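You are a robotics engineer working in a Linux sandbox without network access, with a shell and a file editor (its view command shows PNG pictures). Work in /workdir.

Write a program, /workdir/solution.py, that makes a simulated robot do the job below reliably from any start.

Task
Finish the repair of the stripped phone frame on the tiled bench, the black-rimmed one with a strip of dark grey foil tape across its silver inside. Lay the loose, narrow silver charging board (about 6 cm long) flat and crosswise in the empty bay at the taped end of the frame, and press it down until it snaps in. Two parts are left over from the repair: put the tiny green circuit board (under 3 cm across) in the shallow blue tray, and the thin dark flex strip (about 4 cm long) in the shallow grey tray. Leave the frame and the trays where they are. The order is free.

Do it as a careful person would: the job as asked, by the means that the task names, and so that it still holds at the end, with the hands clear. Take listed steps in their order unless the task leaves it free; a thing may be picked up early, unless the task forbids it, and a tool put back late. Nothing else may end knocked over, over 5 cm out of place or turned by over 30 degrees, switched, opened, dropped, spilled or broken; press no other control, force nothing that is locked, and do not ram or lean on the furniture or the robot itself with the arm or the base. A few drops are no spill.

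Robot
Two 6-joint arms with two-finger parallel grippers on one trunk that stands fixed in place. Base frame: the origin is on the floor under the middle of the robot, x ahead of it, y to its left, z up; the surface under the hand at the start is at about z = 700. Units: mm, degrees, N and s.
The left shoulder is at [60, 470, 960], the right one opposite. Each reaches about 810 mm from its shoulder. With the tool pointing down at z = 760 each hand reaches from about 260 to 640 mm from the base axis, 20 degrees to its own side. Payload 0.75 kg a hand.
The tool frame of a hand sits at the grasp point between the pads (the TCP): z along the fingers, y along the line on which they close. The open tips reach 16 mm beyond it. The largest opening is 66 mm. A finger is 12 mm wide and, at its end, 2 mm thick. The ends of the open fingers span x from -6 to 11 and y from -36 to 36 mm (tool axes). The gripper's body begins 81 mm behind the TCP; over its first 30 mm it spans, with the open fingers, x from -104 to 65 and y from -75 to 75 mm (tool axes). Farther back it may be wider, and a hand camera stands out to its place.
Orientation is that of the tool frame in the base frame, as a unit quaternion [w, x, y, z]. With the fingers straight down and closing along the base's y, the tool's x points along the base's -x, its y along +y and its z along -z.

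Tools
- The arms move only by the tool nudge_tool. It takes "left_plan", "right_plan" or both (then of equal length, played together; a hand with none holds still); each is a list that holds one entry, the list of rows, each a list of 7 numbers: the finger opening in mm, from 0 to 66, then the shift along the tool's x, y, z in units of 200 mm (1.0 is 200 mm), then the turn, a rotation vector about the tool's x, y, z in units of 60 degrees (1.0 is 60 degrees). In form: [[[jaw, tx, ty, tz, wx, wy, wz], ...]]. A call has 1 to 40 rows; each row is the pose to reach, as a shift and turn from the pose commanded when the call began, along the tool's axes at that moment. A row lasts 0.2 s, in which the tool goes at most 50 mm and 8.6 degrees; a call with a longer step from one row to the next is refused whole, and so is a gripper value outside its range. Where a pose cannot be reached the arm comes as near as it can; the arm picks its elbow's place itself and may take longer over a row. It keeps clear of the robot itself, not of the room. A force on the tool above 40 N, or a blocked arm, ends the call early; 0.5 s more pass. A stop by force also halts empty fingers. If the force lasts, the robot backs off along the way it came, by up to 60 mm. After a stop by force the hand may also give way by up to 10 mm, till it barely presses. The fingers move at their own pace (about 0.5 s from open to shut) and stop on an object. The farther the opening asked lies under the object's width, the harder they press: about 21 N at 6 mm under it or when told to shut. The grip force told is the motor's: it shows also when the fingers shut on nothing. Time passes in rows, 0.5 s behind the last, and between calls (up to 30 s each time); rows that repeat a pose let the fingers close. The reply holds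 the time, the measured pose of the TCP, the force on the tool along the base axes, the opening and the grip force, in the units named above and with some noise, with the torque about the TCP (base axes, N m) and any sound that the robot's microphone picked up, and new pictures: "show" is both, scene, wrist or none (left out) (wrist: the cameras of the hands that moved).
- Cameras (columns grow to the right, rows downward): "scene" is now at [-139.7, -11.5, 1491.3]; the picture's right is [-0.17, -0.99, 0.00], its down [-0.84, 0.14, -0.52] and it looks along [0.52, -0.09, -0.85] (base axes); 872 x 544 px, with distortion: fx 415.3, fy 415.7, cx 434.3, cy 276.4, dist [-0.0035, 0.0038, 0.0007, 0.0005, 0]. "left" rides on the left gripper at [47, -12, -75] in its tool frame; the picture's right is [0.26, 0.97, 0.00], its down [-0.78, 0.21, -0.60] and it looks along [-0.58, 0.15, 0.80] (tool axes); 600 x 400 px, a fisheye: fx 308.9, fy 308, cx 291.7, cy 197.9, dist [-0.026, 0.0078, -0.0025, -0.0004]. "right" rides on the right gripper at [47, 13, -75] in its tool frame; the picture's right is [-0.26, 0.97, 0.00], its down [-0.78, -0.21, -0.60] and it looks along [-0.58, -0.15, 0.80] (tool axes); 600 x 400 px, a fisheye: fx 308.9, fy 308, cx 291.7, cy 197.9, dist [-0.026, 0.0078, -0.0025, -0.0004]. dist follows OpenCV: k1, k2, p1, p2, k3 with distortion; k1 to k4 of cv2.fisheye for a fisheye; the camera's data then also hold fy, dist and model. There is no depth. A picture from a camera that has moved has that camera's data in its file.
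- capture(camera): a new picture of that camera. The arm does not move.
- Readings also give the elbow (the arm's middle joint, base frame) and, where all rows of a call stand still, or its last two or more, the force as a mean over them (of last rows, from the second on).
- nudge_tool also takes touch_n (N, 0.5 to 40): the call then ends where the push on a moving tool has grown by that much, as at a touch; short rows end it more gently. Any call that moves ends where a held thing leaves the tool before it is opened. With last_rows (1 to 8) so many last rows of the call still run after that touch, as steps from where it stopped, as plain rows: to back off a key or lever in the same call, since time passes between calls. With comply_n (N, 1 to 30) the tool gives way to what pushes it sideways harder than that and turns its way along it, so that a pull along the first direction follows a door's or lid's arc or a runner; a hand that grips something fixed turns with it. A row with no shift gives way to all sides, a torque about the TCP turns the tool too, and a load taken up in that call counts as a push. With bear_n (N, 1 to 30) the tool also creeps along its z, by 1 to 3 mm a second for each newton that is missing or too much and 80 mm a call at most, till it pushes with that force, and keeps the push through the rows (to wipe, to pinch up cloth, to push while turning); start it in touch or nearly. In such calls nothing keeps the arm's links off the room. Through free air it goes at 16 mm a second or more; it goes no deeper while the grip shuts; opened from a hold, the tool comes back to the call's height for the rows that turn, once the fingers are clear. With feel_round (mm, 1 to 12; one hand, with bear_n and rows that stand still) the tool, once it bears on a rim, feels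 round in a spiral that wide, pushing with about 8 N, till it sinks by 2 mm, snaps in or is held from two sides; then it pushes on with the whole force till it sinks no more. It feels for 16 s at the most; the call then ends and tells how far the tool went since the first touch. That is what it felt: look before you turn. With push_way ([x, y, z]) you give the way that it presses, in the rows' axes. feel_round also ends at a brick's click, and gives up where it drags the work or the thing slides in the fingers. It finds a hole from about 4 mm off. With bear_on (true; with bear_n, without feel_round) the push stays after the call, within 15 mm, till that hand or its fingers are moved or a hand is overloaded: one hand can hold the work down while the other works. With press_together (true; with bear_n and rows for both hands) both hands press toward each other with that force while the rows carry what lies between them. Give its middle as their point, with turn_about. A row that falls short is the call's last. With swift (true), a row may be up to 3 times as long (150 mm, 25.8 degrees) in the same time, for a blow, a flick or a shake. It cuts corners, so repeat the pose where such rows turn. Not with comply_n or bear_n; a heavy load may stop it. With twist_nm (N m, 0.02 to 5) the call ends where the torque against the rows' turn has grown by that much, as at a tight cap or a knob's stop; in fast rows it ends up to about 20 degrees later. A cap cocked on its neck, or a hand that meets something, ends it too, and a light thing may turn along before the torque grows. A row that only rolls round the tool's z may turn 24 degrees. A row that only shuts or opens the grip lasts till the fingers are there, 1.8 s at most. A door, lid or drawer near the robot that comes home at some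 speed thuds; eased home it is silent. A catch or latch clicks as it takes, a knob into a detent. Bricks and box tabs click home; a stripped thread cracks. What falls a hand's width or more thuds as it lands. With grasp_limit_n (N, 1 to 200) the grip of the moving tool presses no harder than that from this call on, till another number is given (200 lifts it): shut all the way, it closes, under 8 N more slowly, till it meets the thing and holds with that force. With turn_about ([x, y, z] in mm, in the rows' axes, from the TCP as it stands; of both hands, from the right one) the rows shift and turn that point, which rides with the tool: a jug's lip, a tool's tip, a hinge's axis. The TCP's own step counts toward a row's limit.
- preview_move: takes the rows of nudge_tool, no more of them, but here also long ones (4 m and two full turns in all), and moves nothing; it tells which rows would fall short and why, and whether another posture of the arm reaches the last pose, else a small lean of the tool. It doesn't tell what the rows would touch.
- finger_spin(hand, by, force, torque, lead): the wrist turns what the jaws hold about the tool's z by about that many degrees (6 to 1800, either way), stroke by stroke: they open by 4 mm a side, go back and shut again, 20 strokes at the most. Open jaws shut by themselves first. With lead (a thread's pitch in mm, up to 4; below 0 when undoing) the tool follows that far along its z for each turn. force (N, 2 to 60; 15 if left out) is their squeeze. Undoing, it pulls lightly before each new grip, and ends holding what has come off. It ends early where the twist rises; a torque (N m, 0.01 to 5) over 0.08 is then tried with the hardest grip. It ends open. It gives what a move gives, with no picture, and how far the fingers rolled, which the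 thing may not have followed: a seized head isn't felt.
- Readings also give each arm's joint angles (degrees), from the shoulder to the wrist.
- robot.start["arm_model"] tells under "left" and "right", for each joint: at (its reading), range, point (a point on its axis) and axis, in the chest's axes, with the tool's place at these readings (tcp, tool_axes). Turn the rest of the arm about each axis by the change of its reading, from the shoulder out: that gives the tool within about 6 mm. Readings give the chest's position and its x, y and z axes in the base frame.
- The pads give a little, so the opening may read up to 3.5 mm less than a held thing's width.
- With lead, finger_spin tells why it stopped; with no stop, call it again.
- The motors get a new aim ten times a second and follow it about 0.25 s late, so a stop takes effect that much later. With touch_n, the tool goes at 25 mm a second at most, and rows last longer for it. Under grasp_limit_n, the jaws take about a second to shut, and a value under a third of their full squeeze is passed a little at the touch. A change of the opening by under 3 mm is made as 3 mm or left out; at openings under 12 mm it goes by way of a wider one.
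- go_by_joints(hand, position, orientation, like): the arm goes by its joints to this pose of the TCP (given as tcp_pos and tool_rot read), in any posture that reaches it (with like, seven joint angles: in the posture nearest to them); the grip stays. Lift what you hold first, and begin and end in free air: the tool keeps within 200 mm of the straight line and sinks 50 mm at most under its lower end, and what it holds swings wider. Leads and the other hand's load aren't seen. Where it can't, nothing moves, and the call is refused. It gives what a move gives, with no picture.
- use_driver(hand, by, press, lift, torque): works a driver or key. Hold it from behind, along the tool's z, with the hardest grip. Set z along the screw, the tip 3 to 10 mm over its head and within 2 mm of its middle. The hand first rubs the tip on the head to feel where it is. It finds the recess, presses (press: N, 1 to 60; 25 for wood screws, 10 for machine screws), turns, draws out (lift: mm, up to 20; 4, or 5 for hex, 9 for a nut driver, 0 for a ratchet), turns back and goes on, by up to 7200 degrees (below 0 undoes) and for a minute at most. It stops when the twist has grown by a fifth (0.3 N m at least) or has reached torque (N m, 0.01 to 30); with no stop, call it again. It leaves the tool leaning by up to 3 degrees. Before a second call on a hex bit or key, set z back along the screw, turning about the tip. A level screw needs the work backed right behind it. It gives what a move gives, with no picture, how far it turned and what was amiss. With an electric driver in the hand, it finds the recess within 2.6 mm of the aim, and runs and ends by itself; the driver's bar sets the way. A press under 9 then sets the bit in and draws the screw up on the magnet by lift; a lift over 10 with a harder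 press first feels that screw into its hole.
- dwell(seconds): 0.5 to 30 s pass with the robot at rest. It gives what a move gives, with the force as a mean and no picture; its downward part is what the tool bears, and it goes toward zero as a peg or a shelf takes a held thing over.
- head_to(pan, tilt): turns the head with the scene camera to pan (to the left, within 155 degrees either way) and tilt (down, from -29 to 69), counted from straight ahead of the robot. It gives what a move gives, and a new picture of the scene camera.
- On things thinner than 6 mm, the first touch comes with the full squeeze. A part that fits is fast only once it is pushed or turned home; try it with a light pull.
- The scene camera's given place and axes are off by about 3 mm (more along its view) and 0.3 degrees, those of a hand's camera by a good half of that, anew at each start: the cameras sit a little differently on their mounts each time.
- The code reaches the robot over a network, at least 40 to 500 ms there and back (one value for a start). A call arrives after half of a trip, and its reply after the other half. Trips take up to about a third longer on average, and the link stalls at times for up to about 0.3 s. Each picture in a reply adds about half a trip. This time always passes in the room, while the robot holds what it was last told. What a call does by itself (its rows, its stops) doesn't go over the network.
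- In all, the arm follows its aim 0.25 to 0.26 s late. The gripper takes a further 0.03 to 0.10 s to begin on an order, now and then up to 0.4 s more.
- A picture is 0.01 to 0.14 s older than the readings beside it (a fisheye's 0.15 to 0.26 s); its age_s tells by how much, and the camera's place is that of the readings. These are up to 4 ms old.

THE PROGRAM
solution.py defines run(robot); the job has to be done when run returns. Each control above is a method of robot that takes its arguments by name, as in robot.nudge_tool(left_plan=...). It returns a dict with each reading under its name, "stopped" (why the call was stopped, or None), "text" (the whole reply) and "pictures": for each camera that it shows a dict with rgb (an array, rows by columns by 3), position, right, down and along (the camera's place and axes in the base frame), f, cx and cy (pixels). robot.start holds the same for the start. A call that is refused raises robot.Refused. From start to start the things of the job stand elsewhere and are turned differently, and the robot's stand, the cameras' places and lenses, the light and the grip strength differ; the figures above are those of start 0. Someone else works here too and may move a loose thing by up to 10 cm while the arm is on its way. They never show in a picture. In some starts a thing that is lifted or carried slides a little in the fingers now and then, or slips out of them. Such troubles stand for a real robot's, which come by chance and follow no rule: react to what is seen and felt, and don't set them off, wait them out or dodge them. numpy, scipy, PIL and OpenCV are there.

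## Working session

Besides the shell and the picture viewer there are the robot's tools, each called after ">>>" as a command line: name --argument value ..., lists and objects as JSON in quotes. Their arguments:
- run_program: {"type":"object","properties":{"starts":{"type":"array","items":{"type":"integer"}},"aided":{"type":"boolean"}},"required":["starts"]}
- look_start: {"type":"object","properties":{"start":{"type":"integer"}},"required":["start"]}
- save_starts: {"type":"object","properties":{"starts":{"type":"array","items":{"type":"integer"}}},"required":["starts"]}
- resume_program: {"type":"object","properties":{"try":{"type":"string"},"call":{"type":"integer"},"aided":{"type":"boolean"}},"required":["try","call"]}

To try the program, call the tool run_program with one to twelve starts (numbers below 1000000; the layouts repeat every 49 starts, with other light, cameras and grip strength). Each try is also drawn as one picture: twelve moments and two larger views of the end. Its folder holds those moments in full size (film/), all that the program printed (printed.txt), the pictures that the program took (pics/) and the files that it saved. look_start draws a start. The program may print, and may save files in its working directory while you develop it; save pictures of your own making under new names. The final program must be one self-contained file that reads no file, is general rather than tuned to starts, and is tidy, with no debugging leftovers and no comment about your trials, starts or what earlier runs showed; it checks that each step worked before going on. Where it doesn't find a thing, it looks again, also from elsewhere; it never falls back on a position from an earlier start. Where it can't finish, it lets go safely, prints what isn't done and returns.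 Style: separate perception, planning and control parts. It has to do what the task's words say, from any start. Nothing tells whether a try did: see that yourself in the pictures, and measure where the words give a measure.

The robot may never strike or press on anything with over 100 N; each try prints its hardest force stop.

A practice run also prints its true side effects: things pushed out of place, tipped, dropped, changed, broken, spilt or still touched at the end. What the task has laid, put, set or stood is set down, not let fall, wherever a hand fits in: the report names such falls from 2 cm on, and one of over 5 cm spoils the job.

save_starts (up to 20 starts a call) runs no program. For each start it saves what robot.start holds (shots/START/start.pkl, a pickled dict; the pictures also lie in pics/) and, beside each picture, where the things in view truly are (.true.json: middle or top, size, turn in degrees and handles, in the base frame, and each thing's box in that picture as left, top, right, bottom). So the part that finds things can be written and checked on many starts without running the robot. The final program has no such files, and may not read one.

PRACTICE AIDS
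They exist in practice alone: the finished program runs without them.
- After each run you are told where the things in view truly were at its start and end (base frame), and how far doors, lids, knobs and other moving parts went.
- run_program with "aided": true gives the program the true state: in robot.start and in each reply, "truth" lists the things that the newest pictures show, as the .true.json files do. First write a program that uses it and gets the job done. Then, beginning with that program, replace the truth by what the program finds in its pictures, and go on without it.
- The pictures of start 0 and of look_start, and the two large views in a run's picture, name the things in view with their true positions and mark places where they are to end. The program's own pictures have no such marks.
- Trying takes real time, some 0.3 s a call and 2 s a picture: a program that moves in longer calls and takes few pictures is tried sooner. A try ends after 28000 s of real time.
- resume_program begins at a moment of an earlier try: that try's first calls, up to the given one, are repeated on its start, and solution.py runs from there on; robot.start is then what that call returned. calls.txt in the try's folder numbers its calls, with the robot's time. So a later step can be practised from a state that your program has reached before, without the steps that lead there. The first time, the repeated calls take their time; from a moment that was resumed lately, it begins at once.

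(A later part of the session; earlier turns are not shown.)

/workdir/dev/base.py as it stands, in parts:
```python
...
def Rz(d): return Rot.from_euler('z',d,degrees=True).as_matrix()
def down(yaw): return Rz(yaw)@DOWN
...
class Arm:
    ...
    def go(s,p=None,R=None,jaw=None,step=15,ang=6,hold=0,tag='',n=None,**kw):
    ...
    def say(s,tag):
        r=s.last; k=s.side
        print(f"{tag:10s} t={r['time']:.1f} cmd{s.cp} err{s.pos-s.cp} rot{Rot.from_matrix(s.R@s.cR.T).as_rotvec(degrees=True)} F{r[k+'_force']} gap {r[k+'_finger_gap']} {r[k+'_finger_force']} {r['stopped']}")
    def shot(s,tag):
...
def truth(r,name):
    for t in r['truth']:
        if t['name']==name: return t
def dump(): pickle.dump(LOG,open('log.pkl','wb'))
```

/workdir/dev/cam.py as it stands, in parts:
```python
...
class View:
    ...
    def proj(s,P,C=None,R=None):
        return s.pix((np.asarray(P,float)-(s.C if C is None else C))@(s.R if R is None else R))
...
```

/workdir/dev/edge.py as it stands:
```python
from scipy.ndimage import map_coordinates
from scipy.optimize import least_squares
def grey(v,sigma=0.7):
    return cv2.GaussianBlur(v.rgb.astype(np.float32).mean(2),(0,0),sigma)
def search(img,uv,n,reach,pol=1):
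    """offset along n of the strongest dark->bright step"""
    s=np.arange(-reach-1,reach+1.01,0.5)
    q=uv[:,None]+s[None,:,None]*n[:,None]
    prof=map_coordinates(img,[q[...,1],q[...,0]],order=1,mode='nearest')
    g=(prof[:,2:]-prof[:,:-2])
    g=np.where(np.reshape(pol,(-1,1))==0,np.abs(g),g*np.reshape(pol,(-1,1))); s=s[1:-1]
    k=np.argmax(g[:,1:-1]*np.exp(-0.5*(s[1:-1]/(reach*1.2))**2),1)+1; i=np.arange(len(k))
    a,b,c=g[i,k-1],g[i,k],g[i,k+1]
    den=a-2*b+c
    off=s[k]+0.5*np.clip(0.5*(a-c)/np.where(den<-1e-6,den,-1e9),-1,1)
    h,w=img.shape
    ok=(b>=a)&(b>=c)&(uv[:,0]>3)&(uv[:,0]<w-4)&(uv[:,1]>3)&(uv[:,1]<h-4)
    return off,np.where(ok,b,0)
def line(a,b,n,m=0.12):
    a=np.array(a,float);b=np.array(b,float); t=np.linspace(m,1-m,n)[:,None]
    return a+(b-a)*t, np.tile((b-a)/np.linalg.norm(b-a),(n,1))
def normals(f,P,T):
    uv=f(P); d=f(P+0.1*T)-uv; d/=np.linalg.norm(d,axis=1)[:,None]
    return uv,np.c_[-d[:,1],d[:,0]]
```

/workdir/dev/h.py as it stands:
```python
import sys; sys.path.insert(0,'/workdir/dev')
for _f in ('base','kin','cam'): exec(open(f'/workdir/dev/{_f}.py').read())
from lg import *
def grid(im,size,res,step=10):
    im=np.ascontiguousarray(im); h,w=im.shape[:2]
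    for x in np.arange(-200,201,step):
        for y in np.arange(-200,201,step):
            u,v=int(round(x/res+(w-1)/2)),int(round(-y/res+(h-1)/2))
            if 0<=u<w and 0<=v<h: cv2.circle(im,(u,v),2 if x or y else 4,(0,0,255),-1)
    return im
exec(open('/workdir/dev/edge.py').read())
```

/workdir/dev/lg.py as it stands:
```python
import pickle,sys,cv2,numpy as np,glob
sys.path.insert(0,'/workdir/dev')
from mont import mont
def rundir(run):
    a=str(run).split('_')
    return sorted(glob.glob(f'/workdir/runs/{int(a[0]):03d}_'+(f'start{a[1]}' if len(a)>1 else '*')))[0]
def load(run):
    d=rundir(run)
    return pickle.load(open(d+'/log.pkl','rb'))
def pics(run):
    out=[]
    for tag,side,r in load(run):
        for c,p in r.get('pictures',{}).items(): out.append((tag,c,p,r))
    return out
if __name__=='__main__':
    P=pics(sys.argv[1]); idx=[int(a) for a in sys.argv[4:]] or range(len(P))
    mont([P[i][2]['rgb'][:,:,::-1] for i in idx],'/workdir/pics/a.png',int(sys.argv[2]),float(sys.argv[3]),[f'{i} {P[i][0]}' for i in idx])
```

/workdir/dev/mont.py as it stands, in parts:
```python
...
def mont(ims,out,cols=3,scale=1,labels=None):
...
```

View /workdir/pics/a.png

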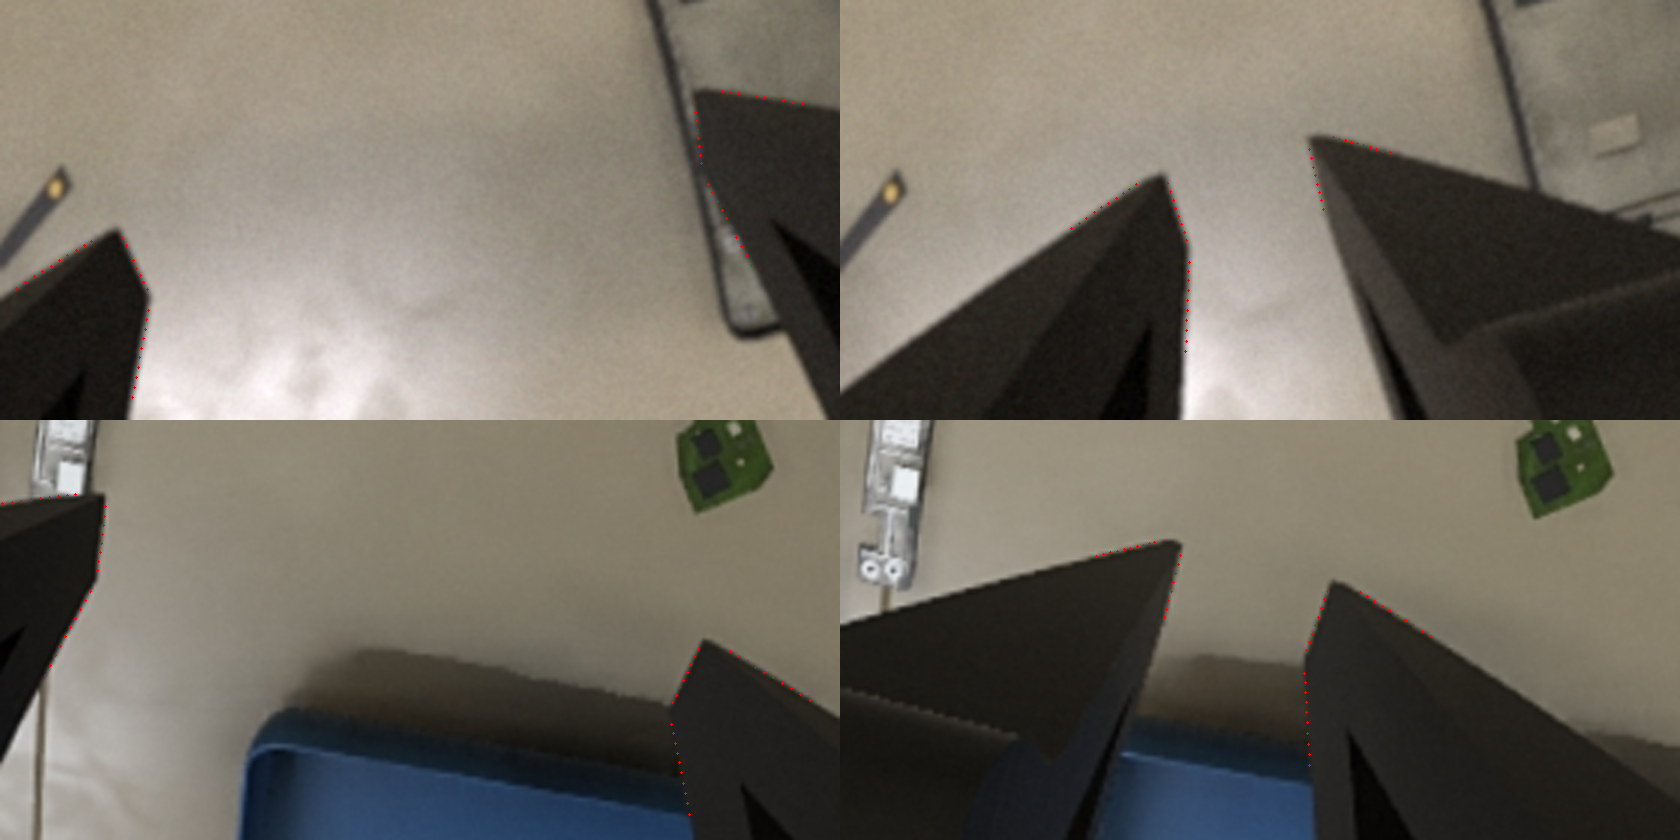

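```bash
cd /workdir; cat >> dev/edge.py <<'E'
MOUNT={'left':(np.array([47.2,-12.2,-75.4]),Rot.from_matrix(np.array([[0.2560,0.9667,0],[-0.7759,0.2054,-0.5966],[-0.5766,0.1529,0.8026]]).T).as_matrix()),
 'right':(np.array([47.2,12.5,-75.4]),Rot.from_matrix(np.array([[-0.2560,0.9667,0],[-0.7759,-0.2054,-0.5966],[-0.5766,-0.1529,0.8026]]).T).as_matrix())}
def finger_edges(gap,camy):
    out=[]
    for sg in (1,-1):
        y=gap/2
        A=np.array([8.7,sg*y,16]);B=np.array([-1.1,sg*y,16]);A2=np.array([8.7,sg*(y+2.1),16])
        segs=[(A,B,8),(A2+15*np.array([.202,sg*.422,-1]),A2,10)]
        if abs(sg*y-camy)>8: segs.append((B,B+15*np.array([-.348,sg*.092,-1]),10))
        for a,b,n in segs:
            P,T=line(a,b,n); out.append((P,T*sg))
    return np.vstack([o[0] for o in out]),np.vstack([o[1] for o in out])
def calib(views,side,gaps):
    C,R=MOUNT[side]; C=C.copy()
    for reach in (12,8,4,2,2):
        obs=[]
        for v,g in zip(views,gaps):
            P,T=finger_edges(g,C[1]); uv,n=normals(lambda P:v.proj(P,C,R),P,T)
            o,w=search(grey(v),uv,n,reach); k=w>6; obs.append((v,P[k],(uv+o[:,None]*n)[k],n[k]))
        r=least_squares(lambda x:np.concatenate([((v.proj(P,x,R)-q)*n).sum(1) for v,P,q,n in obs]),C,loss='cauchy',f_scale=reach/5); C=r.x
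    return C
def finger_mask(v,gap,C,R):
    m=np.zeros(v.rgb.shape[:2],np.uint8)
    for sg in (1,-1):
        y=gap/2
        pts=np.array([[8.7,y,16],[-1.1,y,16],[8.7,y+2.1,16],[-1.1,y+2.1,16],[19,y+23,-34],[19,y,-34],[-19,y,-34],[-19,y+23,-34]],float)*[1,sg,1]
        base=np.array([[x,yy,z] for x in (-30,21) for yy in (y,y+33) for z in (-36,-70)],float)*[1,sg,1]
        for p in (pts,base):
            P=np.vstack([a+(b-a)*np.linspace(0,1,8)[:,None] for a in p for b in p])
            cv2.fillConvexPoly(m,cv2.convexHull(v.proj(P,C,R).round().astype(np.int32)),1)
    h,w=m.shape; yy,xx=np.mgrid[:h,:w]
    m[np.hypot(xx-v.c[0],yy-v.c[1])>305]=1
    return cv2.dilate(m,np.ones((5,5),np.uint8))>0
def handviews(run):
    out=[]
    for side in ('left','right'):
        L=[(tag,View(p),r) for tag,c,p,r in pics(run) if c==side]
        if not L: continue
        use=[l for l in L if l[2][side+'_finger_gap']>12]
        C=calib([l[1] for l in use],side,[l[2][side+'_finger_gap'] for l in use]); R=MOUNT[side][1]
        for tag,v,r in L:
            v.tag=tag; v.r=r; v.side=side; v.gap=r[side+'_finger_gap']; v.mC=C; v.mR=R; v.run=run
            v.HR=v.R@R.T; v.HP=np.array(r[side+'_tcp_pos']); v.C=v.HP+v.HR@C
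            v.mask=finger_mask(v,v.gap,C,R); v.img=grey(v); out.append(v)
    return out
E
cat > dev/t.py <<'E'
exec(open('dev/h.py').read())
FR={'3':(500,3,-2),'4':(381,-132,69),'5_15':(381,-30,8),'5_7':(403,-36,-34)}
V=[v for run in FR for v in handviews(run) if v.tag[0] in 'fv']
def model(m,cam):
    tx0,tx1,ty0,ty1,tz,top,hw,hw0,hl,wx0,wx1,wy0,wy1=m
    S=[((tx0,ty0,tz),(tx1,ty0,tz),8),((tx1,ty0,tz),(tx1,ty1,tz),16),((tx1,ty1,tz),(tx0,ty1,tz),8),((tx0,ty1,tz),(tx0,ty0,tz),16)]
    z,w=(0,hw0) if cam[1]<-36 else (top,hw); S.append(((-68,-w,z),(68,-w,z),30))
    z,w=(0,hw0) if cam[1]>36 else (top,hw); S.append(((68,w,z),(-52,w,z),30))
    z=0 if cam[0]>75 else top; S.append(((hl,-28,z),(hl,28,z),14))
    z=0 if cam[0]<-75 else top; S.append(((-hl,-5,z),(-hl,-28,z),8))
    o=[line(*s,m=0.08) for s in S]
    return np.vstack([a for a,b in o]),np.vstack([b for a,b in o])
m=np.array([-47,-29,-27.3,27.3,1.6,5.5,36,36,75,0,0,0,0.])
def pose(v,x):
    return v.FC+x[:3], Rot.from_rotvec(x[3:],degrees=True).as_matrix()@v.FR
def pr(v,x,P):
    R=Rot.from_rotvec(x[3:],degrees=True).as_matrix()
    return v.proj((P-v.piv-x[:3])@R+v.piv,v.FC,v.FR)
for v in V:
    f=FR[v.run]; v.Q=Rz(f[2]); v.FC=v.Q.T@(v.C-[f[0],f[1],700]); v.FR=v.Q.T@v.R
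    v.piv=v.Q.T@(v.HP+v.HR@[3.8,0,16]-[f[0],f[1],700])
    P,T=model(m,v.FC); gx=cv2.Sobel(v.img,-1,1,0)/8; gy=cv2.Sobel(v.img,-1,0,1)/8; g=np.hypot(gx,gy)+3; gx=gx/g*~v.mask; gy=gy/g*~v.mask
    best=(-1,)
    for dx in np.arange(-14,14.1,1):
      for dy in np.arange(-14,14.1,1):
        for dz in(-6,0,6):
          x=np.array([dx,dy,dz,0,0,0.]); uv,n=normals(lambda P:pr(v,x,P),P[::2],T[::2])
          s=(map_coordinates(gx,uv.T[::-1],order=1)*n[:,0]+map_coordinates(gy,uv.T[::-1],order=1)*n[:,1]).mean()
          if s>best[0]: best=(s,x)
    v.x=best[1]; v.s=best[0]
pickle.dump([(v.x,v.s) for v in V],open('dev/tmp.pkl','wb'))
for it,reach in enumerate((5,3,2,2,1.5,1.5)):
    for v in V:
        P,T=model(m,v.FC); uv,n=normals(lambda P:pr(v,v.x,P),P,T); o,w=search(v.img,uv,n,reach)
        v.k=(w>3)&(map_coordinates(v.mask.astype(float),uv.T[::-1],order=0,cval=1)==0); v.q=uv+o[:,None]*n; v.n=n
        v.res=lambda m,x,v=v:np.r_[((pr(v,x,model(m,v.FC)[0])-v.q)*v.n).sum(1)[v.k],x*[.02,.02,.02,.1,.1,.1]]
        v.x=least_squares(lambda x:v.res(m,x),v.x,loss='cauchy',f_scale=reach/5).x
    if it>=2:
        free=[0,1,2,3,4,5,6,7]; H=np.zeros((8,8)); b=np.zeros(8)
        for v in V:
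            r=v.res(m,v.x); W=1/np.sqrt(1+(r/.3)**2)
            Jm=np.array([(v.res(m+1e-3*np.eye(13)[i],v.x)-r)/1e-3 for i in free]).T*W[:,None]
            Jx=np.array([(v.res(m,v.x+1e-3*e)-r)/1e-3 for e in np.eye(6)]).T*W[:,None]
            N=np.eye(len(r))-Jx@np.linalg.pinv(Jx); H+=Jm.T@N@Jm; b+=Jm.T@N@(r*W)
        m[free]-=np.linalg.solve(H+1e-2*np.eye(8),b); print(m[:9])
for v in V:
    r=v.res(m,v.x)[:-6]
    print(v.run,v.side[0],v.tag,v.HP.round(),'%.2f'%v.s,v.k.sum(),'%.2f'%np.median(abs(r)),'tip',(v.Q@v.x[:3]).round(1),'rot',(v.Q@v.x[3:]).round(1),np.array(v.r[v.side+'_force']).round())
ims=[]
for v in V[::6]:
    im=np.ascontiguousarray(v.rgb[:,:,::-1]); im[v.mask]=im[v.mask]//2+np.array([60,0,0],np.uint8)
    for q,k in zip(pr(v,v.x,model(m,v.FC)[0]),v.k): cv2.circle(im,tuple(map(int,q.round())),0,(0,0,255) if k else (0,255,0),-1)
    ims.append(im)
mont(ims[:6],'pics/a.png',3)
E
time python3 dev/t.py
```

```text
[-47.02 -29.03 -27.3   27.35   1.57   5.35  35.96  35.97  75.  ]
[-47.02 -28.98 -27.41  27.41   1.5    5.07  35.98  36.09  75.  ]
[-47.01 -28.95 -27.37  27.42   1.35   4.75  35.94  36.02  75.  ]
[-47.03 -28.99 -27.4   27.45   1.31   4.62  35.93  36.03  75.  ]
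3 l f760 [440.   0. 780.] 0.40 75 0.21 tip [-5.6  2.6  3.7] rot [  2.5 -10.   -7.4] [  8. -12.   2.]
3 l f735 [446.  -1. 783.] 0.37 85 0.12 tip [-0.1 -3.5 10.7] rot [ 5.2 -3.2 -5.4] [ 14. -17.  -1.]
3 l f735 [442.  -2. 763.] 0.36 60 0.20 tip [ 3.9 -5.6 -7.4] rot [ 8.9 -4.2 -3.3] [-19.  24.  10.]
3 l f735r [441.  -2. 762.] 0.34 39 0.38 tip [ -2.4 -12.2   2. ] rot [ 7.1 -4.2 -2.6] [ 13. -15.  -1.]
3 l f735l [443.  -4. 770.] 0.31 68 0.20 tip [-5.7 -7.3  5. ] rot [ 8.  -4.4 -6.4] [ 1. -1. -1.]
4 r f820 [ 359. -194.  824.] 0.67 65 0.27 tip [ 46.6 -17.7  24. ] rot [ 9.2 21.6  3.9] [-5. -6.  4.]
4 r f790 [ 361. -192.  795.] 0.71 75 0.24 tip [-0.9 -1.8 10.9] rot [0.5 0.7 1. ] [-1. -1.  6.]
4 r f728 [ 360. -192.  732.] 0.56 58 0.55 tip [-1.7  1.3 -0.4] rot [8.  0.5 1.1] [-6. -4.  6.]
4 r f790 [ 358. -196.  781.] 0.69 48 0.65 tip [ 21.9 -36.6   8.2] rot [30.2 15.   9.6] [ 6.  5. -7.]
4 r f728 [ 360. -193.  731.] 0.54 47 0.20 tip [-3.3  7.7  3.8] rot [-0.6 -0.1  0. ] [-6. -5.  7.]
4 r f790 [ 358. -196.  781.] 0.43 53 0.47 tip [-31.4 -34.8 -15.1] rot [ 43.5 -34.8   0.3] [ 2.  1. -8.]
4 r f728 [ 360. -192.  732.] 0.38 28 0.09 tip [1.2 4.9 0.9] rot [ 2.8 -2.6  1.1] [-5. -3.  6.]
4 r f790 [ 358. -196.  780.] 0.49 76 0.11 tip [5.2 3.  0.5] rot [1.3 0.7 0.9] [ 5.  6. -8.]
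4 r f728 [ 362. -192.  732.] 0.47 72 0.14 tip [ 1.2  4.7 -0.3] rot [ 1.8 -0.6  0.8] [-2. -1.  6.]
4 r f780 [ 358. -197.  781.] 0.52 39 0.25 tip [31.8 36.7 20. ] rot [-14.1   8.4   6.7] [ 2.  2. -7.]
5_15 l view [323.  31. 806.] 0.56 74 0.12 tip [-4.2 -3.2  4.4] rot [-3.9  1.6  0.4] [-10.  18.   2.]
5_15 l view [323.  30. 767.] 0.43 63 0.19 tip [-3.  -9.9  3.9] rot [-0.9  1.1  0.8] [-4.  7.  6.]
5_15 l view [361.  28. 765.] 0.53 70 0.24 tip [ -2.7 -12.4   8.4] rot [2.2 1.6 0.7] [-13.  18.   3.]
5_15 l view [301.  74. 768.] 0.66 98 0.40 tip [-16.8  23.   26.5] rot [-7.3  2.3 -1.6] [ 10. -16.  -7.]
5_15 l view [303.  31. 794.] 0.50 53 0.13 tip [ 2.6 59.5 -2.7] rot [-43.3   4.5 -13.1] [-9. 15.  2.]
5_15 l view [381.  69. 795.] 0.76 94 0.17 tip [-0.4 -4.2  6.5] rot [-2.   1.9  0. ] [-13.  15.   2.]
5_15 l view [304.  -8. 784.] 0.68 73 0.35 tip [-13.6  -9.   19.5] rot [-1.2  1.5  0.2] [-10.  20.   3.]
5_15 r view [321. -94. 802.] 0.52 64 0.47 tip [-19.6  21.   24.6] rot [-12.4  -6.4   2. ] [ -9. -13.   4.]
5_15 r view [323. -91. 764.] 0.39 34 0.25 tip [ 8.2 67.1 28.4] rot [-47.9  13.6  -6. ] [-6. -7.  5.]
5_15 r view [362. -91. 764.] 0.48 34 0.55 tip [-15.2   7.8 125.6] rot [-3.8 14.6 -4.8] [-12. -14.   4.]
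5_15 r view [ 303. -133.  770.] 0.66 80 0.42 tip [-16.  -29.2  17.3] rot [ 7.8 -0.2  3.1] [10. 14. -7.]
5_15 r view [304. -93. 792.] 0.57 57 0.41 tip [ 21.5 -51.4 -34.7] rot [45.   5.3 17. ] [ -9. -15.   2.]
5_15 r view [ 381. -131.  793.] 0.70 72 0.17 tip [22.7 -5.4 38.7] rot [-7.4  6.3  6.3] [-13. -12.   3.]
5_15 r view [305. -53. 781.] 0.64 73 0.12 tip [-0.7  2.3  1.9] rot [-1.7 -1.4  1.3] [ -8. -16.   3.]
5_7 l view [346.  25. 803.] 0.43 54 0.11 tip [-29.8 -51.3  39.5] rot [21.3 -2.6 -0.7] [-12.  19.   2.]
5_7 l view [347.  22. 767.] 0.40 50 0.16 tip [-0.4 -0.7 -1.7] rot [ 1.5 -2.3 -2.5] [ 2. -3.  5.]
5_7 l view [383.  23. 764.] 0.40 69 0.47 tip [-53.1   9.2  70. ] rot [-1.5 -8.  -6.5] [-15.  19.   3.]
5_7 l view [323.  70. 766.] 0.48 60 0.14 tip [-1.8 18.6 15. ] rot [-5.4  4.7 -5. ] [ 11. -17.  -8.]
5_7 l view [326.  25. 793.] 0.49 31 0.26 tip [ 10.7  18.5 -66.7] rot [-42.4 -11.7 -14.4] [-9. 16.  3.]
5_7 l view [404.  64. 794.] 0.44 104 0.13 tip [1.9 1.  1.9] rot [ 0.2 -0.6 -3.3] [-15.  15.   2.]
5_7 l view [326. -14. 784.] 0.52 70 0.15 tip [ 1.5  3.2 -3.9] rot [-1.2 -1.3 -3.6] [-5. 10.  4.]
5_7 r view [343. -99. 806.] 0.42 41 0.19 tip [-20.1 -16.1  64.1] rot [ 9.3  8.8 -0.8] [-10. -12.   4.]
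5_7 r view [345. -94. 769.] 0.36 50 0.23 tip [ 16.  -26.2  34.7] rot [12.  17.1  5. ] [0. 0. 6.]
5_7 r view [382. -96. 765.] 0.40 48 0.41 tip [ 61.9 -39.6  16.9] rot [27.4 45.1 11.9] [-13. -15.   4.]
5_7 r view [ 322. -139.  770.] 0.53 75 0.35 tip [  0.5 -44.1  35.6] rot [9.6 8.7 4. ] [11. 13. -7.]
5_7 r view [325. -97. 795.] 0.48 45 0.29 tip [ 20.1 -62.5  -9.1] rot [37.5 11.1 10. ] [-10. -14.   3.]
5_7 r view [ 402. -135.  794.] 0.56 102 0.18 tip [-1.5  0.1  3. ] rot [ 2.4  1.6 -1.6] [-13. -12.   2.]
5_7 r view [325. -57. 784.] 0.54 75 0.12 tip [-3.   2.1 41.5] rot [ 1.7  9.6 -0.6] [-10. -16.   3.]
real	0m48.866s
user	0m46.097s
sys	0m0.646s
```

View /workdir/pics/a.png

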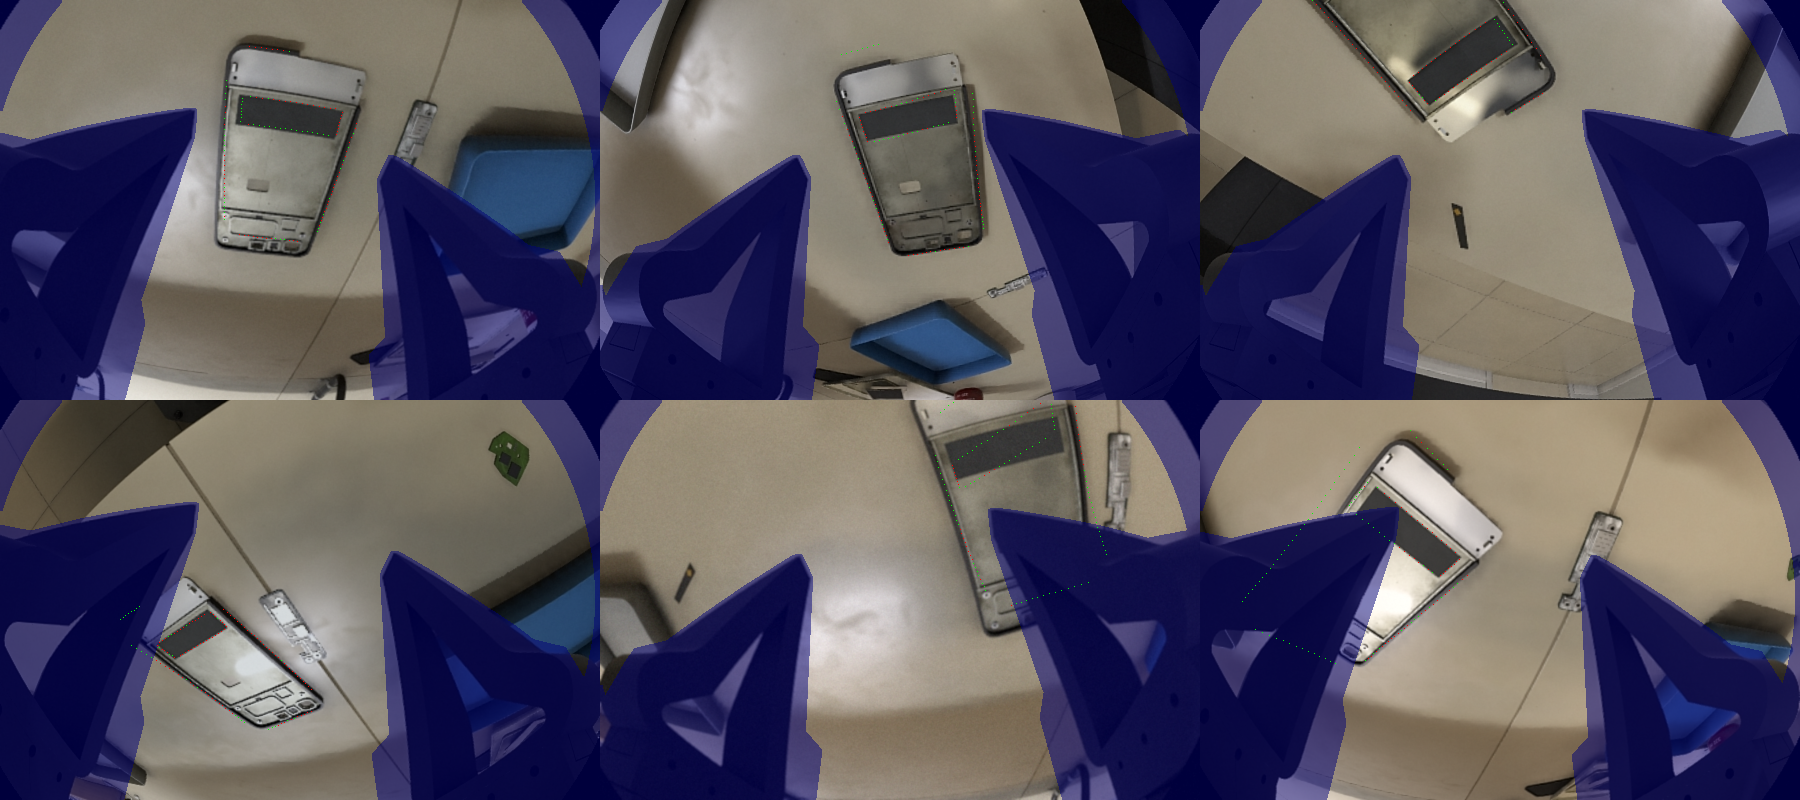

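```bash
cd /workdir; cat > dev/fit.py <<'E'
def rotv(w): return Rot.from_rotvec(w,degrees=True).as_matrix()
def topmap(v,c,size,res,z):
    n=int(size/res)|1; a=(np.arange(n)-n//2)*res
    X,Y=np.meshgrid(c[0]+a,c[1]+a); m=v.proj(np.dstack([X,Y,np.full_like(X,z)])).astype(np.float32)
    return m,a
def gradfield(v,c,size,res,z,sig=1.0):
    m,a=topmap(v,c,size,res,z)
    im=cv2.remap(v.img,m[...,0],m[...,1],cv2.INTER_LINEAR)
    bad=cv2.remap(v.mask.astype(np.uint8),m[...,0],m[...,1],cv2.INTER_NEAREST,borderValue=1)
    im=np.log(cv2.GaussianBlur(im,(0,0),sig)+10); gx=cv2.Sobel(im,-1,1,0)/8; gy=cv2.Sobel(im,-1,0,1)/8
    g=(np.hypot(gx,gy)+0.03); ok=cv2.dilate(bad,np.ones((3,3),np.uint8))==0
    return np.dstack([gx/g*ok,gy/g*ok]).astype(np.float32),ok,a
def match(v,P,T,c,rad,yaws,res,zs):
    ext=np.abs(P[:,:2]).max()*1.2; best=[]
    for z in zs:
        G,ok,a=gradfield(v,c,2*(rad+ext)+4*res,res,z); h=int(ext/res)
        for yaw in yaws:
            p=P@Rz(yaw).T; t=T@Rz(yaw).T; K=np.zeros((2*h+1,2*h+1,2),np.float32)
            ij=np.round(p[:,:2]/res).astype(int)+h
            np.add.at(K,(ij[:,1],ij[:,0]),np.c_[t[:,1],-t[:,0]]/len(P))
            S=cv2.matchTemplate(G,K,cv2.TM_CCORR); _,s,_,l=cv2.minMaxLoc(S)
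            best.append((s,c[0]+a[l[0]+h],c[1]+a[l[1]+h],z,yaw))
    return sorted(best,reverse=True)
def refine(v,model,p,R,prior,reaches,minw=3):
    """prior(p,R)->residual vector"""
    for reach in reaches:
        P,T=model(R.T@(v.C-p))
        uv,n=normals(lambda P:v.proj(P@R.T+p),P,T); o,w=search(v.img,uv,n,reach)
        vis=map_coordinates(v.mask.astype(np.uint8),uv.T[::-1],order=0,cval=1)==0
        k=(w>minw)&vis; q=uv+o[:,None]*n; sc=max(0.3,reach/4)
        def f(x):
            R2=rotv(x[3:])@R; p2=p+x[:3]
            return np.r_[((v.proj(P[k]@R2.T+p2)-q[k])*n[k]).sum(1),prior(p2,R2)]
        x=np.zeros(6); N=k.sum()
        J=np.array([(f(e*1e-3)-f(x))/1e-3 for e in np.eye(6)]).T
        for _ in range(6):
            r=f(x); W=np.ones(len(r)); W[:N]=1/(1+(r[:N]/sc)**2)/(sc*2)**2
            H=J.T@(J*W[:,None]); x-=np.linalg.solve(H,J.T@(W*r))
        p=p+x[:3]; R=rotv(x[3:])@R
    r=f(x)[:N]
    return p,R,dict(inl=(abs(r)<0.6).sum(),vis=vis.sum(),med=np.median(abs(r)) if N else 9,cov=np.linalg.inv(H),k=k,q=q,n=n)
E
echo "exec(open('/workdir/dev/fit.py').read())" >> dev/h.py
cat > dev/t.py <<'E'
exec(open('dev/h.py').read())
FR={'3':(500,3,-2),'4':(381,-132,69),'5_15':(381,-30,8),'5_7':(403,-36,-34)}
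V=[v for run in FR for v in handviews(run) if v.tag[0] in 'fv']
def model(m,cam):
    tx0,tx1,ty0,ty1,tz,top,hw,hw0,hl=m
    S=[((tx0,ty0,tz),(tx1,ty0,tz),10),((tx1,ty0,tz),(tx1,ty1,tz),24),((tx1,ty1,tz),(tx0,ty1,tz),10),((tx0,ty1,tz),(tx0,ty0,tz),24)]
    z,w=(0,hw0) if cam[1]<-36 else (top,hw); S.append(((-68,-w,z),(68,-w,z),30))
    z,w=(0,hw0) if cam[1]>36 else (top,hw); S.append(((68,w,z),(-52,w,z),30))
    z=0 if cam[0]>75 else top; S.append(((hl,-28,z),(hl,28,z),14))
    z=0 if cam[0]<-75 else top; S.append(((-hl,-5,z),(-hl,-28,z),8))
    o=[line(*s,m=0.08) for s in S]
    return np.vstack([a for a,b in o]),np.vstack([b for a,b in o])
m=np.array([-47,-29,-27.4,27.4,1.5,5.5,36,36,75])
for v in V:
    f=FR[v.run]; P,T=model(m,np.zeros(3))
    c=match(v,P,T,f,20,f[2]+np.arange(-8,9,2.),1.2,(692,697,702,707,712))
    best=None
    for s,x,y,z,yaw in c[:5]:
        p0=np.array([x,y,z-2.]); R0=Rz(yaw)
        v.prior=lambda p,R,p0=p0,R0=R0:np.r_[(p-p0)/10,Rot.from_matrix(R@R0.T).as_rotvec(degrees=True)/3]
        p,R,i=refine(v,lambda c:model(m,c),p0,R0,v.prior,(5,4,3,2,1.5))
        if best is None or i['inl']>best[2]['inl']: best=(p,R,i,v.prior)
    v.p,v.Ro,v.i,v.prior=best; v.s=c[0][0]
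for it in range(4):
    free=list(range(8)); H=np.zeros((8,8)); b=np.zeros(8)
    for v in V:
        v.p,v.Ro,v.i=refine(v,lambda c:model(m,c),v.p,v.Ro,v.prior,(2,1.5)); i=v.i; cam=v.Ro.T@(v.C-v.p)
        res=lambda m,x:((v.proj(model(m,cam)[0]@(rotv(x[3:])@v.Ro).T+v.p+x[:3])-i['q'])*i['n']).sum(1)[i['k']]
        z=np.zeros(6); r=res(m,z); W=1/np.sqrt(1+(r/.3)**2)
        Jm=np.array([(res(m+1e-3*np.eye(9)[j],z)-r)/1e-3 for j in free]).T*W[:,None]
        Jx=np.array([(res(m,1e-3*e)-r)/1e-3 for e in np.eye(6)]).T*W[:,None]
        N=np.eye(len(r))-Jx@np.linalg.pinv(Jx); H+=Jm.T@N@Jm; b+=Jm.T@N@(r*W)
    m[free]-=np.linalg.solve(H+1e-2*np.eye(8),b); print(m)
out=[]
for v in V:
    f=FR[v.run]; E=Rz(f[2])@v.Ro.T; tip=v.HP+v.HR@[3.8,0,16]; tt=E@(tip-v.p)+[f[0],f[1],700]
    print(v.run,v.side[0],v.HP.round(),'%.2f'%v.s,v.i['inl'],v.i['vis'],'%.2f'%v.i['med'],'tip',(tt-tip).round(1),'rot',Rot.from_matrix(E).as_rotvec(degrees=True).round(1),np.sqrt(np.diag(v.i['cov']))[3:5].round(1),np.array(v.r[v.side+'_force']).round())
    out.append(dict(run=v.run,side=v.side,HP=v.HP,HR=v.HR,p=v.p,R=v.Ro,cov=v.i['cov'],inl=v.i['inl'],vis=v.i['vis'],q=v.r[v.side+'_joint angles'],F=v.r[v.side+'_force']))
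pickle.dump(out,open('dev/tmp.pkl','wb'))
E
time python3 dev/t.py
```

```text
[-46.92 -28.86 -27.86  27.66   1.13   4.89  35.96  36.08  75.  ]
[-46.92 -28.87 -27.92  27.77   1.03   4.47  35.96  36.07  75.  ]
[-46.91 -28.86 -27.95  27.83   1.     4.31  35.98  36.08  75.  ]
[-46.92 -28.87 -27.95  27.84   1.01   4.27  35.98  36.07  75.  ]
3 l [440.   0. 780.] 0.77 124 150 0.08 tip [3.8 0.9 1.2] rot [ 4.1 -3.6 -5.5] [0.6 0.2] [  8. -12.   2.]
3 l [446.  -1. 783.] 0.75 123 150 0.08 tip [3.6 1.1 0.8] rot [ 4.2 -3.6 -5.4] [0.6 0.2] [ 14. -17.  -1.]
3 l [442.  -2. 763.] 0.78 128 150 0.09 tip [ 2.9  2.4 -3.9] rot [ 4.8 -3.3 -5.8] [0.4 0.1] [-19.  24.  10.]
3 l [441.  -2. 762.] 0.76 123 150 0.09 tip [ 3.1  2.3 -3.4] rot [ 4.8 -3.4 -8.2] [0.5 0.2] [ 13. -15.  -1.]
3 l [443.  -4. 770.] 0.68 114 126 0.09 tip [ 2.5  2.4 -4.1] rot [ 4.9 -3.1 -5.3] [0.5 0.2] [ 1. -1. -1.]
4 r [ 359. -194.  824.] 0.73 112 135 0.10 tip [ 2.2  5.3 -2.2] rot [-0.3 -2.1  0.8] [0.3 0.9] [-5. -6.  4.]
4 r [ 361. -192.  795.] 0.83 131 150 0.08 tip [ 0.8  6.1 -2.7] rot [ 0.1 -2.3  1. ] [0.3 0.6] [-1. -1.  6.]
4 r [ 360. -192.  732.] 0.77 127 149 0.13 tip [-0.1  6.8 -2.9] rot [ 0.2 -2.1  1.2] [0.2 0.3] [-6. -4.  6.]
4 r [ 358. -196.  781.] 0.72 121 133 0.10 tip [ 1.6  5.4 -2.1] rot [-0.2 -1.7  1. ] [0.2 0.6] [ 6.  5. -7.]
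4 r [ 360. -193.  731.] 0.65 108 122 0.09 tip [ 0.3  6.  -1.9] rot [-0.1 -1.3  1.2] [0.1 0.4] [-6. -5.  7.]
4 r [ 358. -196.  781.] 0.55 89 101 0.08 tip [ 0.7  5.3 -2.2] rot [-0.7 -1.6  1. ] [0.7 1.5] [ 2.  1. -8.]
4 r [ 360. -192.  732.] 0.51 86 101 0.08 tip [-0.6  5.3 -2.3] rot [-0.4 -2.1  1.3] [0.4 0.8] [-5. -3.  6.]
4 r [ 358. -196.  780.] 0.60 84 110 0.08 tip [ 3.2  7.8 -2.4] rot [-3.1  1.1  0.8] [0.6 0.8] [ 5.  6. -8.]
4 r [ 362. -192.  732.] 0.59 81 110 0.09 tip [-0.8  5.8 -2.6] rot [-1.6  0.1  0.9] [0.3 0.5] [-2. -1.  6.]
4 r [ 358. -197.  781.] 0.62 87 111 0.07 tip [ 2.5  7.6 -2.4] rot [-2.5 -0.   1.1] [0.8 1.3] [ 2.  2. -7.]
5_15 l [323.  31. 806.] 0.60 93 113 0.09 tip [-4.1 -4.7 -0.1] rot [-3.   0.5  0.3] [0.6 0.3] [-10.  18.   2.]
5_15 l [323.  30. 767.] 0.48 77 96 0.12 tip [-2.8 -5.2  0.6] rot [-2.5  0.6  0.7] [0.5 0.3] [-4.  7.  6.]
5_15 l [361.  28. 765.] 0.68 103 124 0.09 tip [-3. -5.  2.] rot [-2.1  0.4  0.5] [0.7 0.4] [-13.  18.   3.]
5_15 l [301.  74. 768.] 0.66 114 138 0.11 tip [-3.4 -6.1 -0.1] rot [-2.8  0.6  1.2] [0.3 0.3] [ 10. -16.  -7.]
5_15 l [303.  31. 794.] 0.57 93 98 0.07 tip [-3.6 -5.1  1. ] rot [-2.3  1.2  0.7] [1.  0.8] [-9. 15.  2.]
5_15 l [381.  69. 795.] 0.74 119 144 0.11 tip [-2.3 -5.6  1.1] rot [-3.   1.1  0.4] [0.2 0.4] [-13.  15.   2.]
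5_15 l [304.  -8. 784.] 0.72 114 141 0.12 tip [-3.  -4.8  0.8] rot [-2.6  1.3  0.4] [0.5 0.3] [-10.  20.   3.]
5_15 r [321. -94. 802.] 0.60 95 113 0.09 tip [ 1.8 -0.2 -1.8] rot [-0.6 -1.5  1.6] [0.8 0.3] [ -9. -13.   4.]
5_15 r [323. -91. 764.] 0.49 79 93 0.07 tip [ 1.7  0.3 -1.9] rot [-0.6 -1.4  1.6] [0.6 0.2] [-6. -7.  5.]
5_15 r [362. -91. 764.] 0.64 101 118 0.07 tip [ 1.4  0.6 -1. ] rot [-1.  -1.2  1.5] [0.7 0.3] [-12. -14.   4.]
5_15 r [ 303. -133.  770.] 0.68 114 135 0.08 tip [ 1.7  1.5 -1.9] rot [-0.7 -1.2  1.7] [0.4 0.2] [10. 14. -7.]
5_15 r [304. -93. 792.] 0.60 91 115 0.08 tip [ 1.2  0.4 -1.3] rot [-1.  -1.4  1.5] [0.7 0.3] [ -9. -15.   2.]
5_15 r [ 381. -131.  793.] 0.73 118 141 0.07 tip [ 1.2  1.2 -0.3] rot [-1.1 -0.9  1.6] [0.3 0.3] [-13. -12.   3.]
5_15 r [305. -53. 781.] 0.69 104 129 0.08 tip [ 1.3  0.7 -1.3] rot [-0.9 -1.4  1.4] [0.5 0.2] [ -8. -16.   3.]
5_7 l [346.  25. 803.] 0.63 107 118 0.06 tip [ 0.9  0.2 -2.7] rot [ 0.4 -1.2 -2.9] [0.8 0.6] [-12.  19.   2.]
5_7 l [347.  22. 767.] 0.57 79 104 0.14 tip [ 0.9  0.7 -3.4] rot [ 0.3 -2.  -2.6] [0.9 0.5] [ 2. -3.  5.]
5_7 l [383.  23. 764.] 0.64 113 115 0.06 tip [ 2.2  0.9 -2.5] rot [ 0.1 -0.6 -3.2] [0.6 0.5] [-15.  19.   3.]
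5_7 l [323.  70. 766.] 0.74 115 141 0.14 tip [ 3.   1.8 -3.6] rot [-0.7 -0.6 -3.4] [0.4 0.2] [ 11. -17.  -8.]
5_7 l [326.  25. 793.] 0.59 99 111 0.09 tip [ 0.8  2.6 -4.3] rot [-0.6 -1.3 -3.2] [0.6 0.4] [-9. 16.  3.]
5_7 l [404.  64. 794.] 0.78 134 140 0.07 tip [ 1.3 -0.4 -2.4] rot [-0.3 -0.9 -3.1] [0.4 0.2] [-15.  15.   2.]
5_7 l [326. -14. 784.] 0.75 112 132 0.09 tip [ 1.5  1.  -4.6] rot [ 0.1 -1.3 -3.1] [0.4 0.4] [-5. 10.  4.]
5_7 r [343. -99. 806.] 0.51 86 99 0.07 tip [-1.7  2.4  2.6] rot [ 1.4  1.6 -2. ] [0.5 0.5] [-10. -12.   4.]
5_7 r [345. -94. 769.] 0.47 71 87 0.07 tip [-1.   1.7  3.1] rot [ 1.1  1.4 -2.3] [0.6 0.5] [0. 0. 6.]
5_7 r [382. -96. 765.] 0.63 103 118 0.08 tip [-1.4  1.5  4.5] rot [ 0.9  1.4 -2.1] [0.3 0.6] [-13. -15.   4.]
5_7 r [ 322. -139.  770.] 0.66 129 139 0.07 tip [-1.5  2.1  1.7] rot [ 1.9  1.3 -2.3] [0.2 0.3] [11. 13. -7.]
5_7 r [325. -97. 795.] 0.57 95 107 0.05 tip [-1.9  2.2  3.4] rot [ 1.   1.5 -2.2] [1.  0.7] [-10. -14.   3.]
5_7 r [ 402. -135.  794.] 0.75 123 140 0.10 tip [-2.1  1.1  1.4] rot [ 2.4  1.2 -1.9] [0.3 0.3] [-13. -12.   2.]
5_7 r [325. -57. 784.] 0.63 105 118 0.07 tip [-1.2  1.8  1.3] rot [ 1.5  1.2 -1.9] [0.4 0.4] [-10. -16.   3.]
real	0m27.666s
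user	0m26.490s
sys	0m0.500s
```

```bash
cd /workdir; python3 - <<'E'
s=open('dev/base.py').read()
s=s.replace("""        print(f"{tag:10s}""","""        say(f"{tag:10s}""").replace("LOG=[]\n","LOG=[]\ndef say(*a): print(*a,file=open('say.txt','a'))\n")
open('dev/base.py','w').write(s)
E
cat > dev/e1.py <<'E'
def run(robot):
    st=robot.start
    L=Arm(robot,'left'); R=Arm(robot,'right')
    for A,name,yaws in ((L,'charging board',(-135,-90,-45,0,45)),(L,'small circuit board',(-135,-45,45,100)),(R,'black flex strip',(135,45,-45,-100))):
        c=np.array(truth(st,name)['centre'])
        r=A.go([c[0],c[1],800],down(yaws[0]),jaw=40,hold=3,tag='hi',show='wrist')
        r=A.go([c[0],c[1],750],down(yaws[0]),jaw=40,hold=3,tag='hi',show='wrist')
        t=truth(r,name); c=np.array(t['centre']) if t else c
        for y in yaws:
            d=Rz(y)@[12,0,0]
            A.go([c[0]+d[0],c[1]+d[1],738],down(y),hold=3,tag=name,show='wrist')
        A.go([c[0],c[1],830],down(0),jaw=66,hold=3,tag='hi',show='wrist')
        if name!='charging board':
            t=np.array(truth(st,'blue board tray' if A is L else 'grey scrap tray')['centre'])
            for y in (0,-60,60):
                A.go([t[0],t[1],850],down(y),jaw=66,hold=3,tag='tray',show='wrist')
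    dump()
E
cat dev/base.py dev/kin.py dev/e1.py > solution.py
```

```text
(no output)
```

>>> run_program --starts '[3]' --aided true

```text
start 3: the program ran to its end; ended at 114 s after 28 calls; force stops 0; side effects: none; picture: runs/006_start3/film.png
truly, at the start (base frame, mm): stripped phone frame middle [425.0, 24.0, 703.0], turned -17.0 degrees; small circuit board middle [371.0, 284.0, 701.0], turned -152.0 degrees; board tray top [500.0, 270.0, 702.0], turned -90.0 degrees; black flex strip middle [280.0, -149.0, 701.0], turned 126.0 degrees; scrap tray top [412.0, -234.0, 702.0], turned 3.0 degrees; charging board middle [370.0, 180.0, 702.0], turned -90.0 degrees; blue board tray middle [500.0, 270.0, 712.0], turned -90.0 degrees; foil tape tail middle [394.0, 54.0, 702.0], turned to 0.2 degrees (shut 0.0, open 100.0); foil tape tail middle [390.0, 39.0, 702.0], turned to -0.2 degrees (shut 0.0, open 100.0); near board catch middle [356.0, 12.0, 703.0], slid to -0.0 (shut 0.0, open 1.0); foil tape strip middle [384.0, 20.0, 702.0], turned -17.0 degrees; empty red can middle [566.0, 504.0, 768.0], turned -132.0 degrees; grey scrap tray middle [412.0, -234.0, 712.0], turned 3.0 degrees; white backlight panel middle [667.0, 376.0, 713.0], turned -128.0 degrees; small ivory phone shell middle [679.0, 351.0, 709.0], turned -95.0 degrees; black phone back cover middle [709.0, 317.0, 702.0], turned -52.0 degrees
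truly, at the end (base frame, mm): stripped phone frame middle [425.0, 24.0, 703.0], turned -17.0 degrees; small circuit board middle [273.0, 297.0, 701.0], turned -149.0 degrees; board tray top [500.0, 270.0, 702.0], turned -90.0 degrees; black flex strip middle [280.0, -149.0, 701.0], turned 126.0 degrees; scrap tray top [412.0, -234.0, 702.0], turned 3.0 degrees; blue board tray middle [500.0, 270.0, 712.0], turned -90.0 degrees; grey scrap tray middle [412.0, -234.0, 712.0], turned 3.0 degrees; charging board middle [370.0, 180.0, 702.0], turned -90.0 degrees; white backlight panel middle [667.0, 376.0, 713.0], turned -128.0 degrees; small ivory phone shell middle [679.0, 351.0, 709.0], turned -95.0 degrees; empty red can middle [566.0, 504.0, 768.0], turned -132.0 degrees; black phone back cover middle [709.0, 317.0, 702.0], turned -52.0 degrees; half-peeled display middle [692.0, 404.0, 712.0], turned -122.0 degrees; white tablet back cover middle [681.0, 422.0, 707.0], turned -89.0 degrees; foil tape tail middle [394.0, 54.0, 702.0], turned to 0.2 degrees (shut 0.0, open 100.0); narrow charger lead tip middle [593.0, -393.0, 703.0], turned 179.0 degrees
truly, parts that move: foil tape tail turns from 0 (shut) to 100 (open) degrees: 0.2 at the start, 0.2 to 0.2 on the way, 0.2 at the end; foil tape tail turns from 0 (shut) to 100 (open) degrees: -0.2 at the start, -0.2 to -0.2 on the way, -0.2 at the end; near board catch slides from 0 (shut) to 1 (open) mm: -0 at the start, -0 to -0 on the way, -0 at the end; far board catch slides from 0 (shut) to 1 (open) mm: -0 at the start, -0 to -0 on the way, -0 at the end; foil tape tail turns from 0 (shut) to 100 (open) degrees: 0.2 at the start, 0.2 to 0.2 on the way, 0.2 at the end
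```

```bash
cd /workdir; cat > dev/t.py <<'E'
exec(open('dev/h.py').read())
V=handviews('6'); ims=[]
for v in V:
    if v.tag=='charging board': ims.append(cv2.resize(v.rgb[20:220,200:400,::-1],None,fx=2.2,fy=2.2,interpolation=cv2.INTER_CUBIC))
ims=ims[:4]
for v in V:
    if v.tag in('small circuit board','black flex strip'): ims.append(cv2.resize(v.rgb[20:220,200:400,::-1],None,fx=2.2,fy=2.2,interpolation=cv2.INTER_CUBIC))
mont(ims,'pics/a.png',4)
E
python3 dev/t.py
```

```text
(no output)
```

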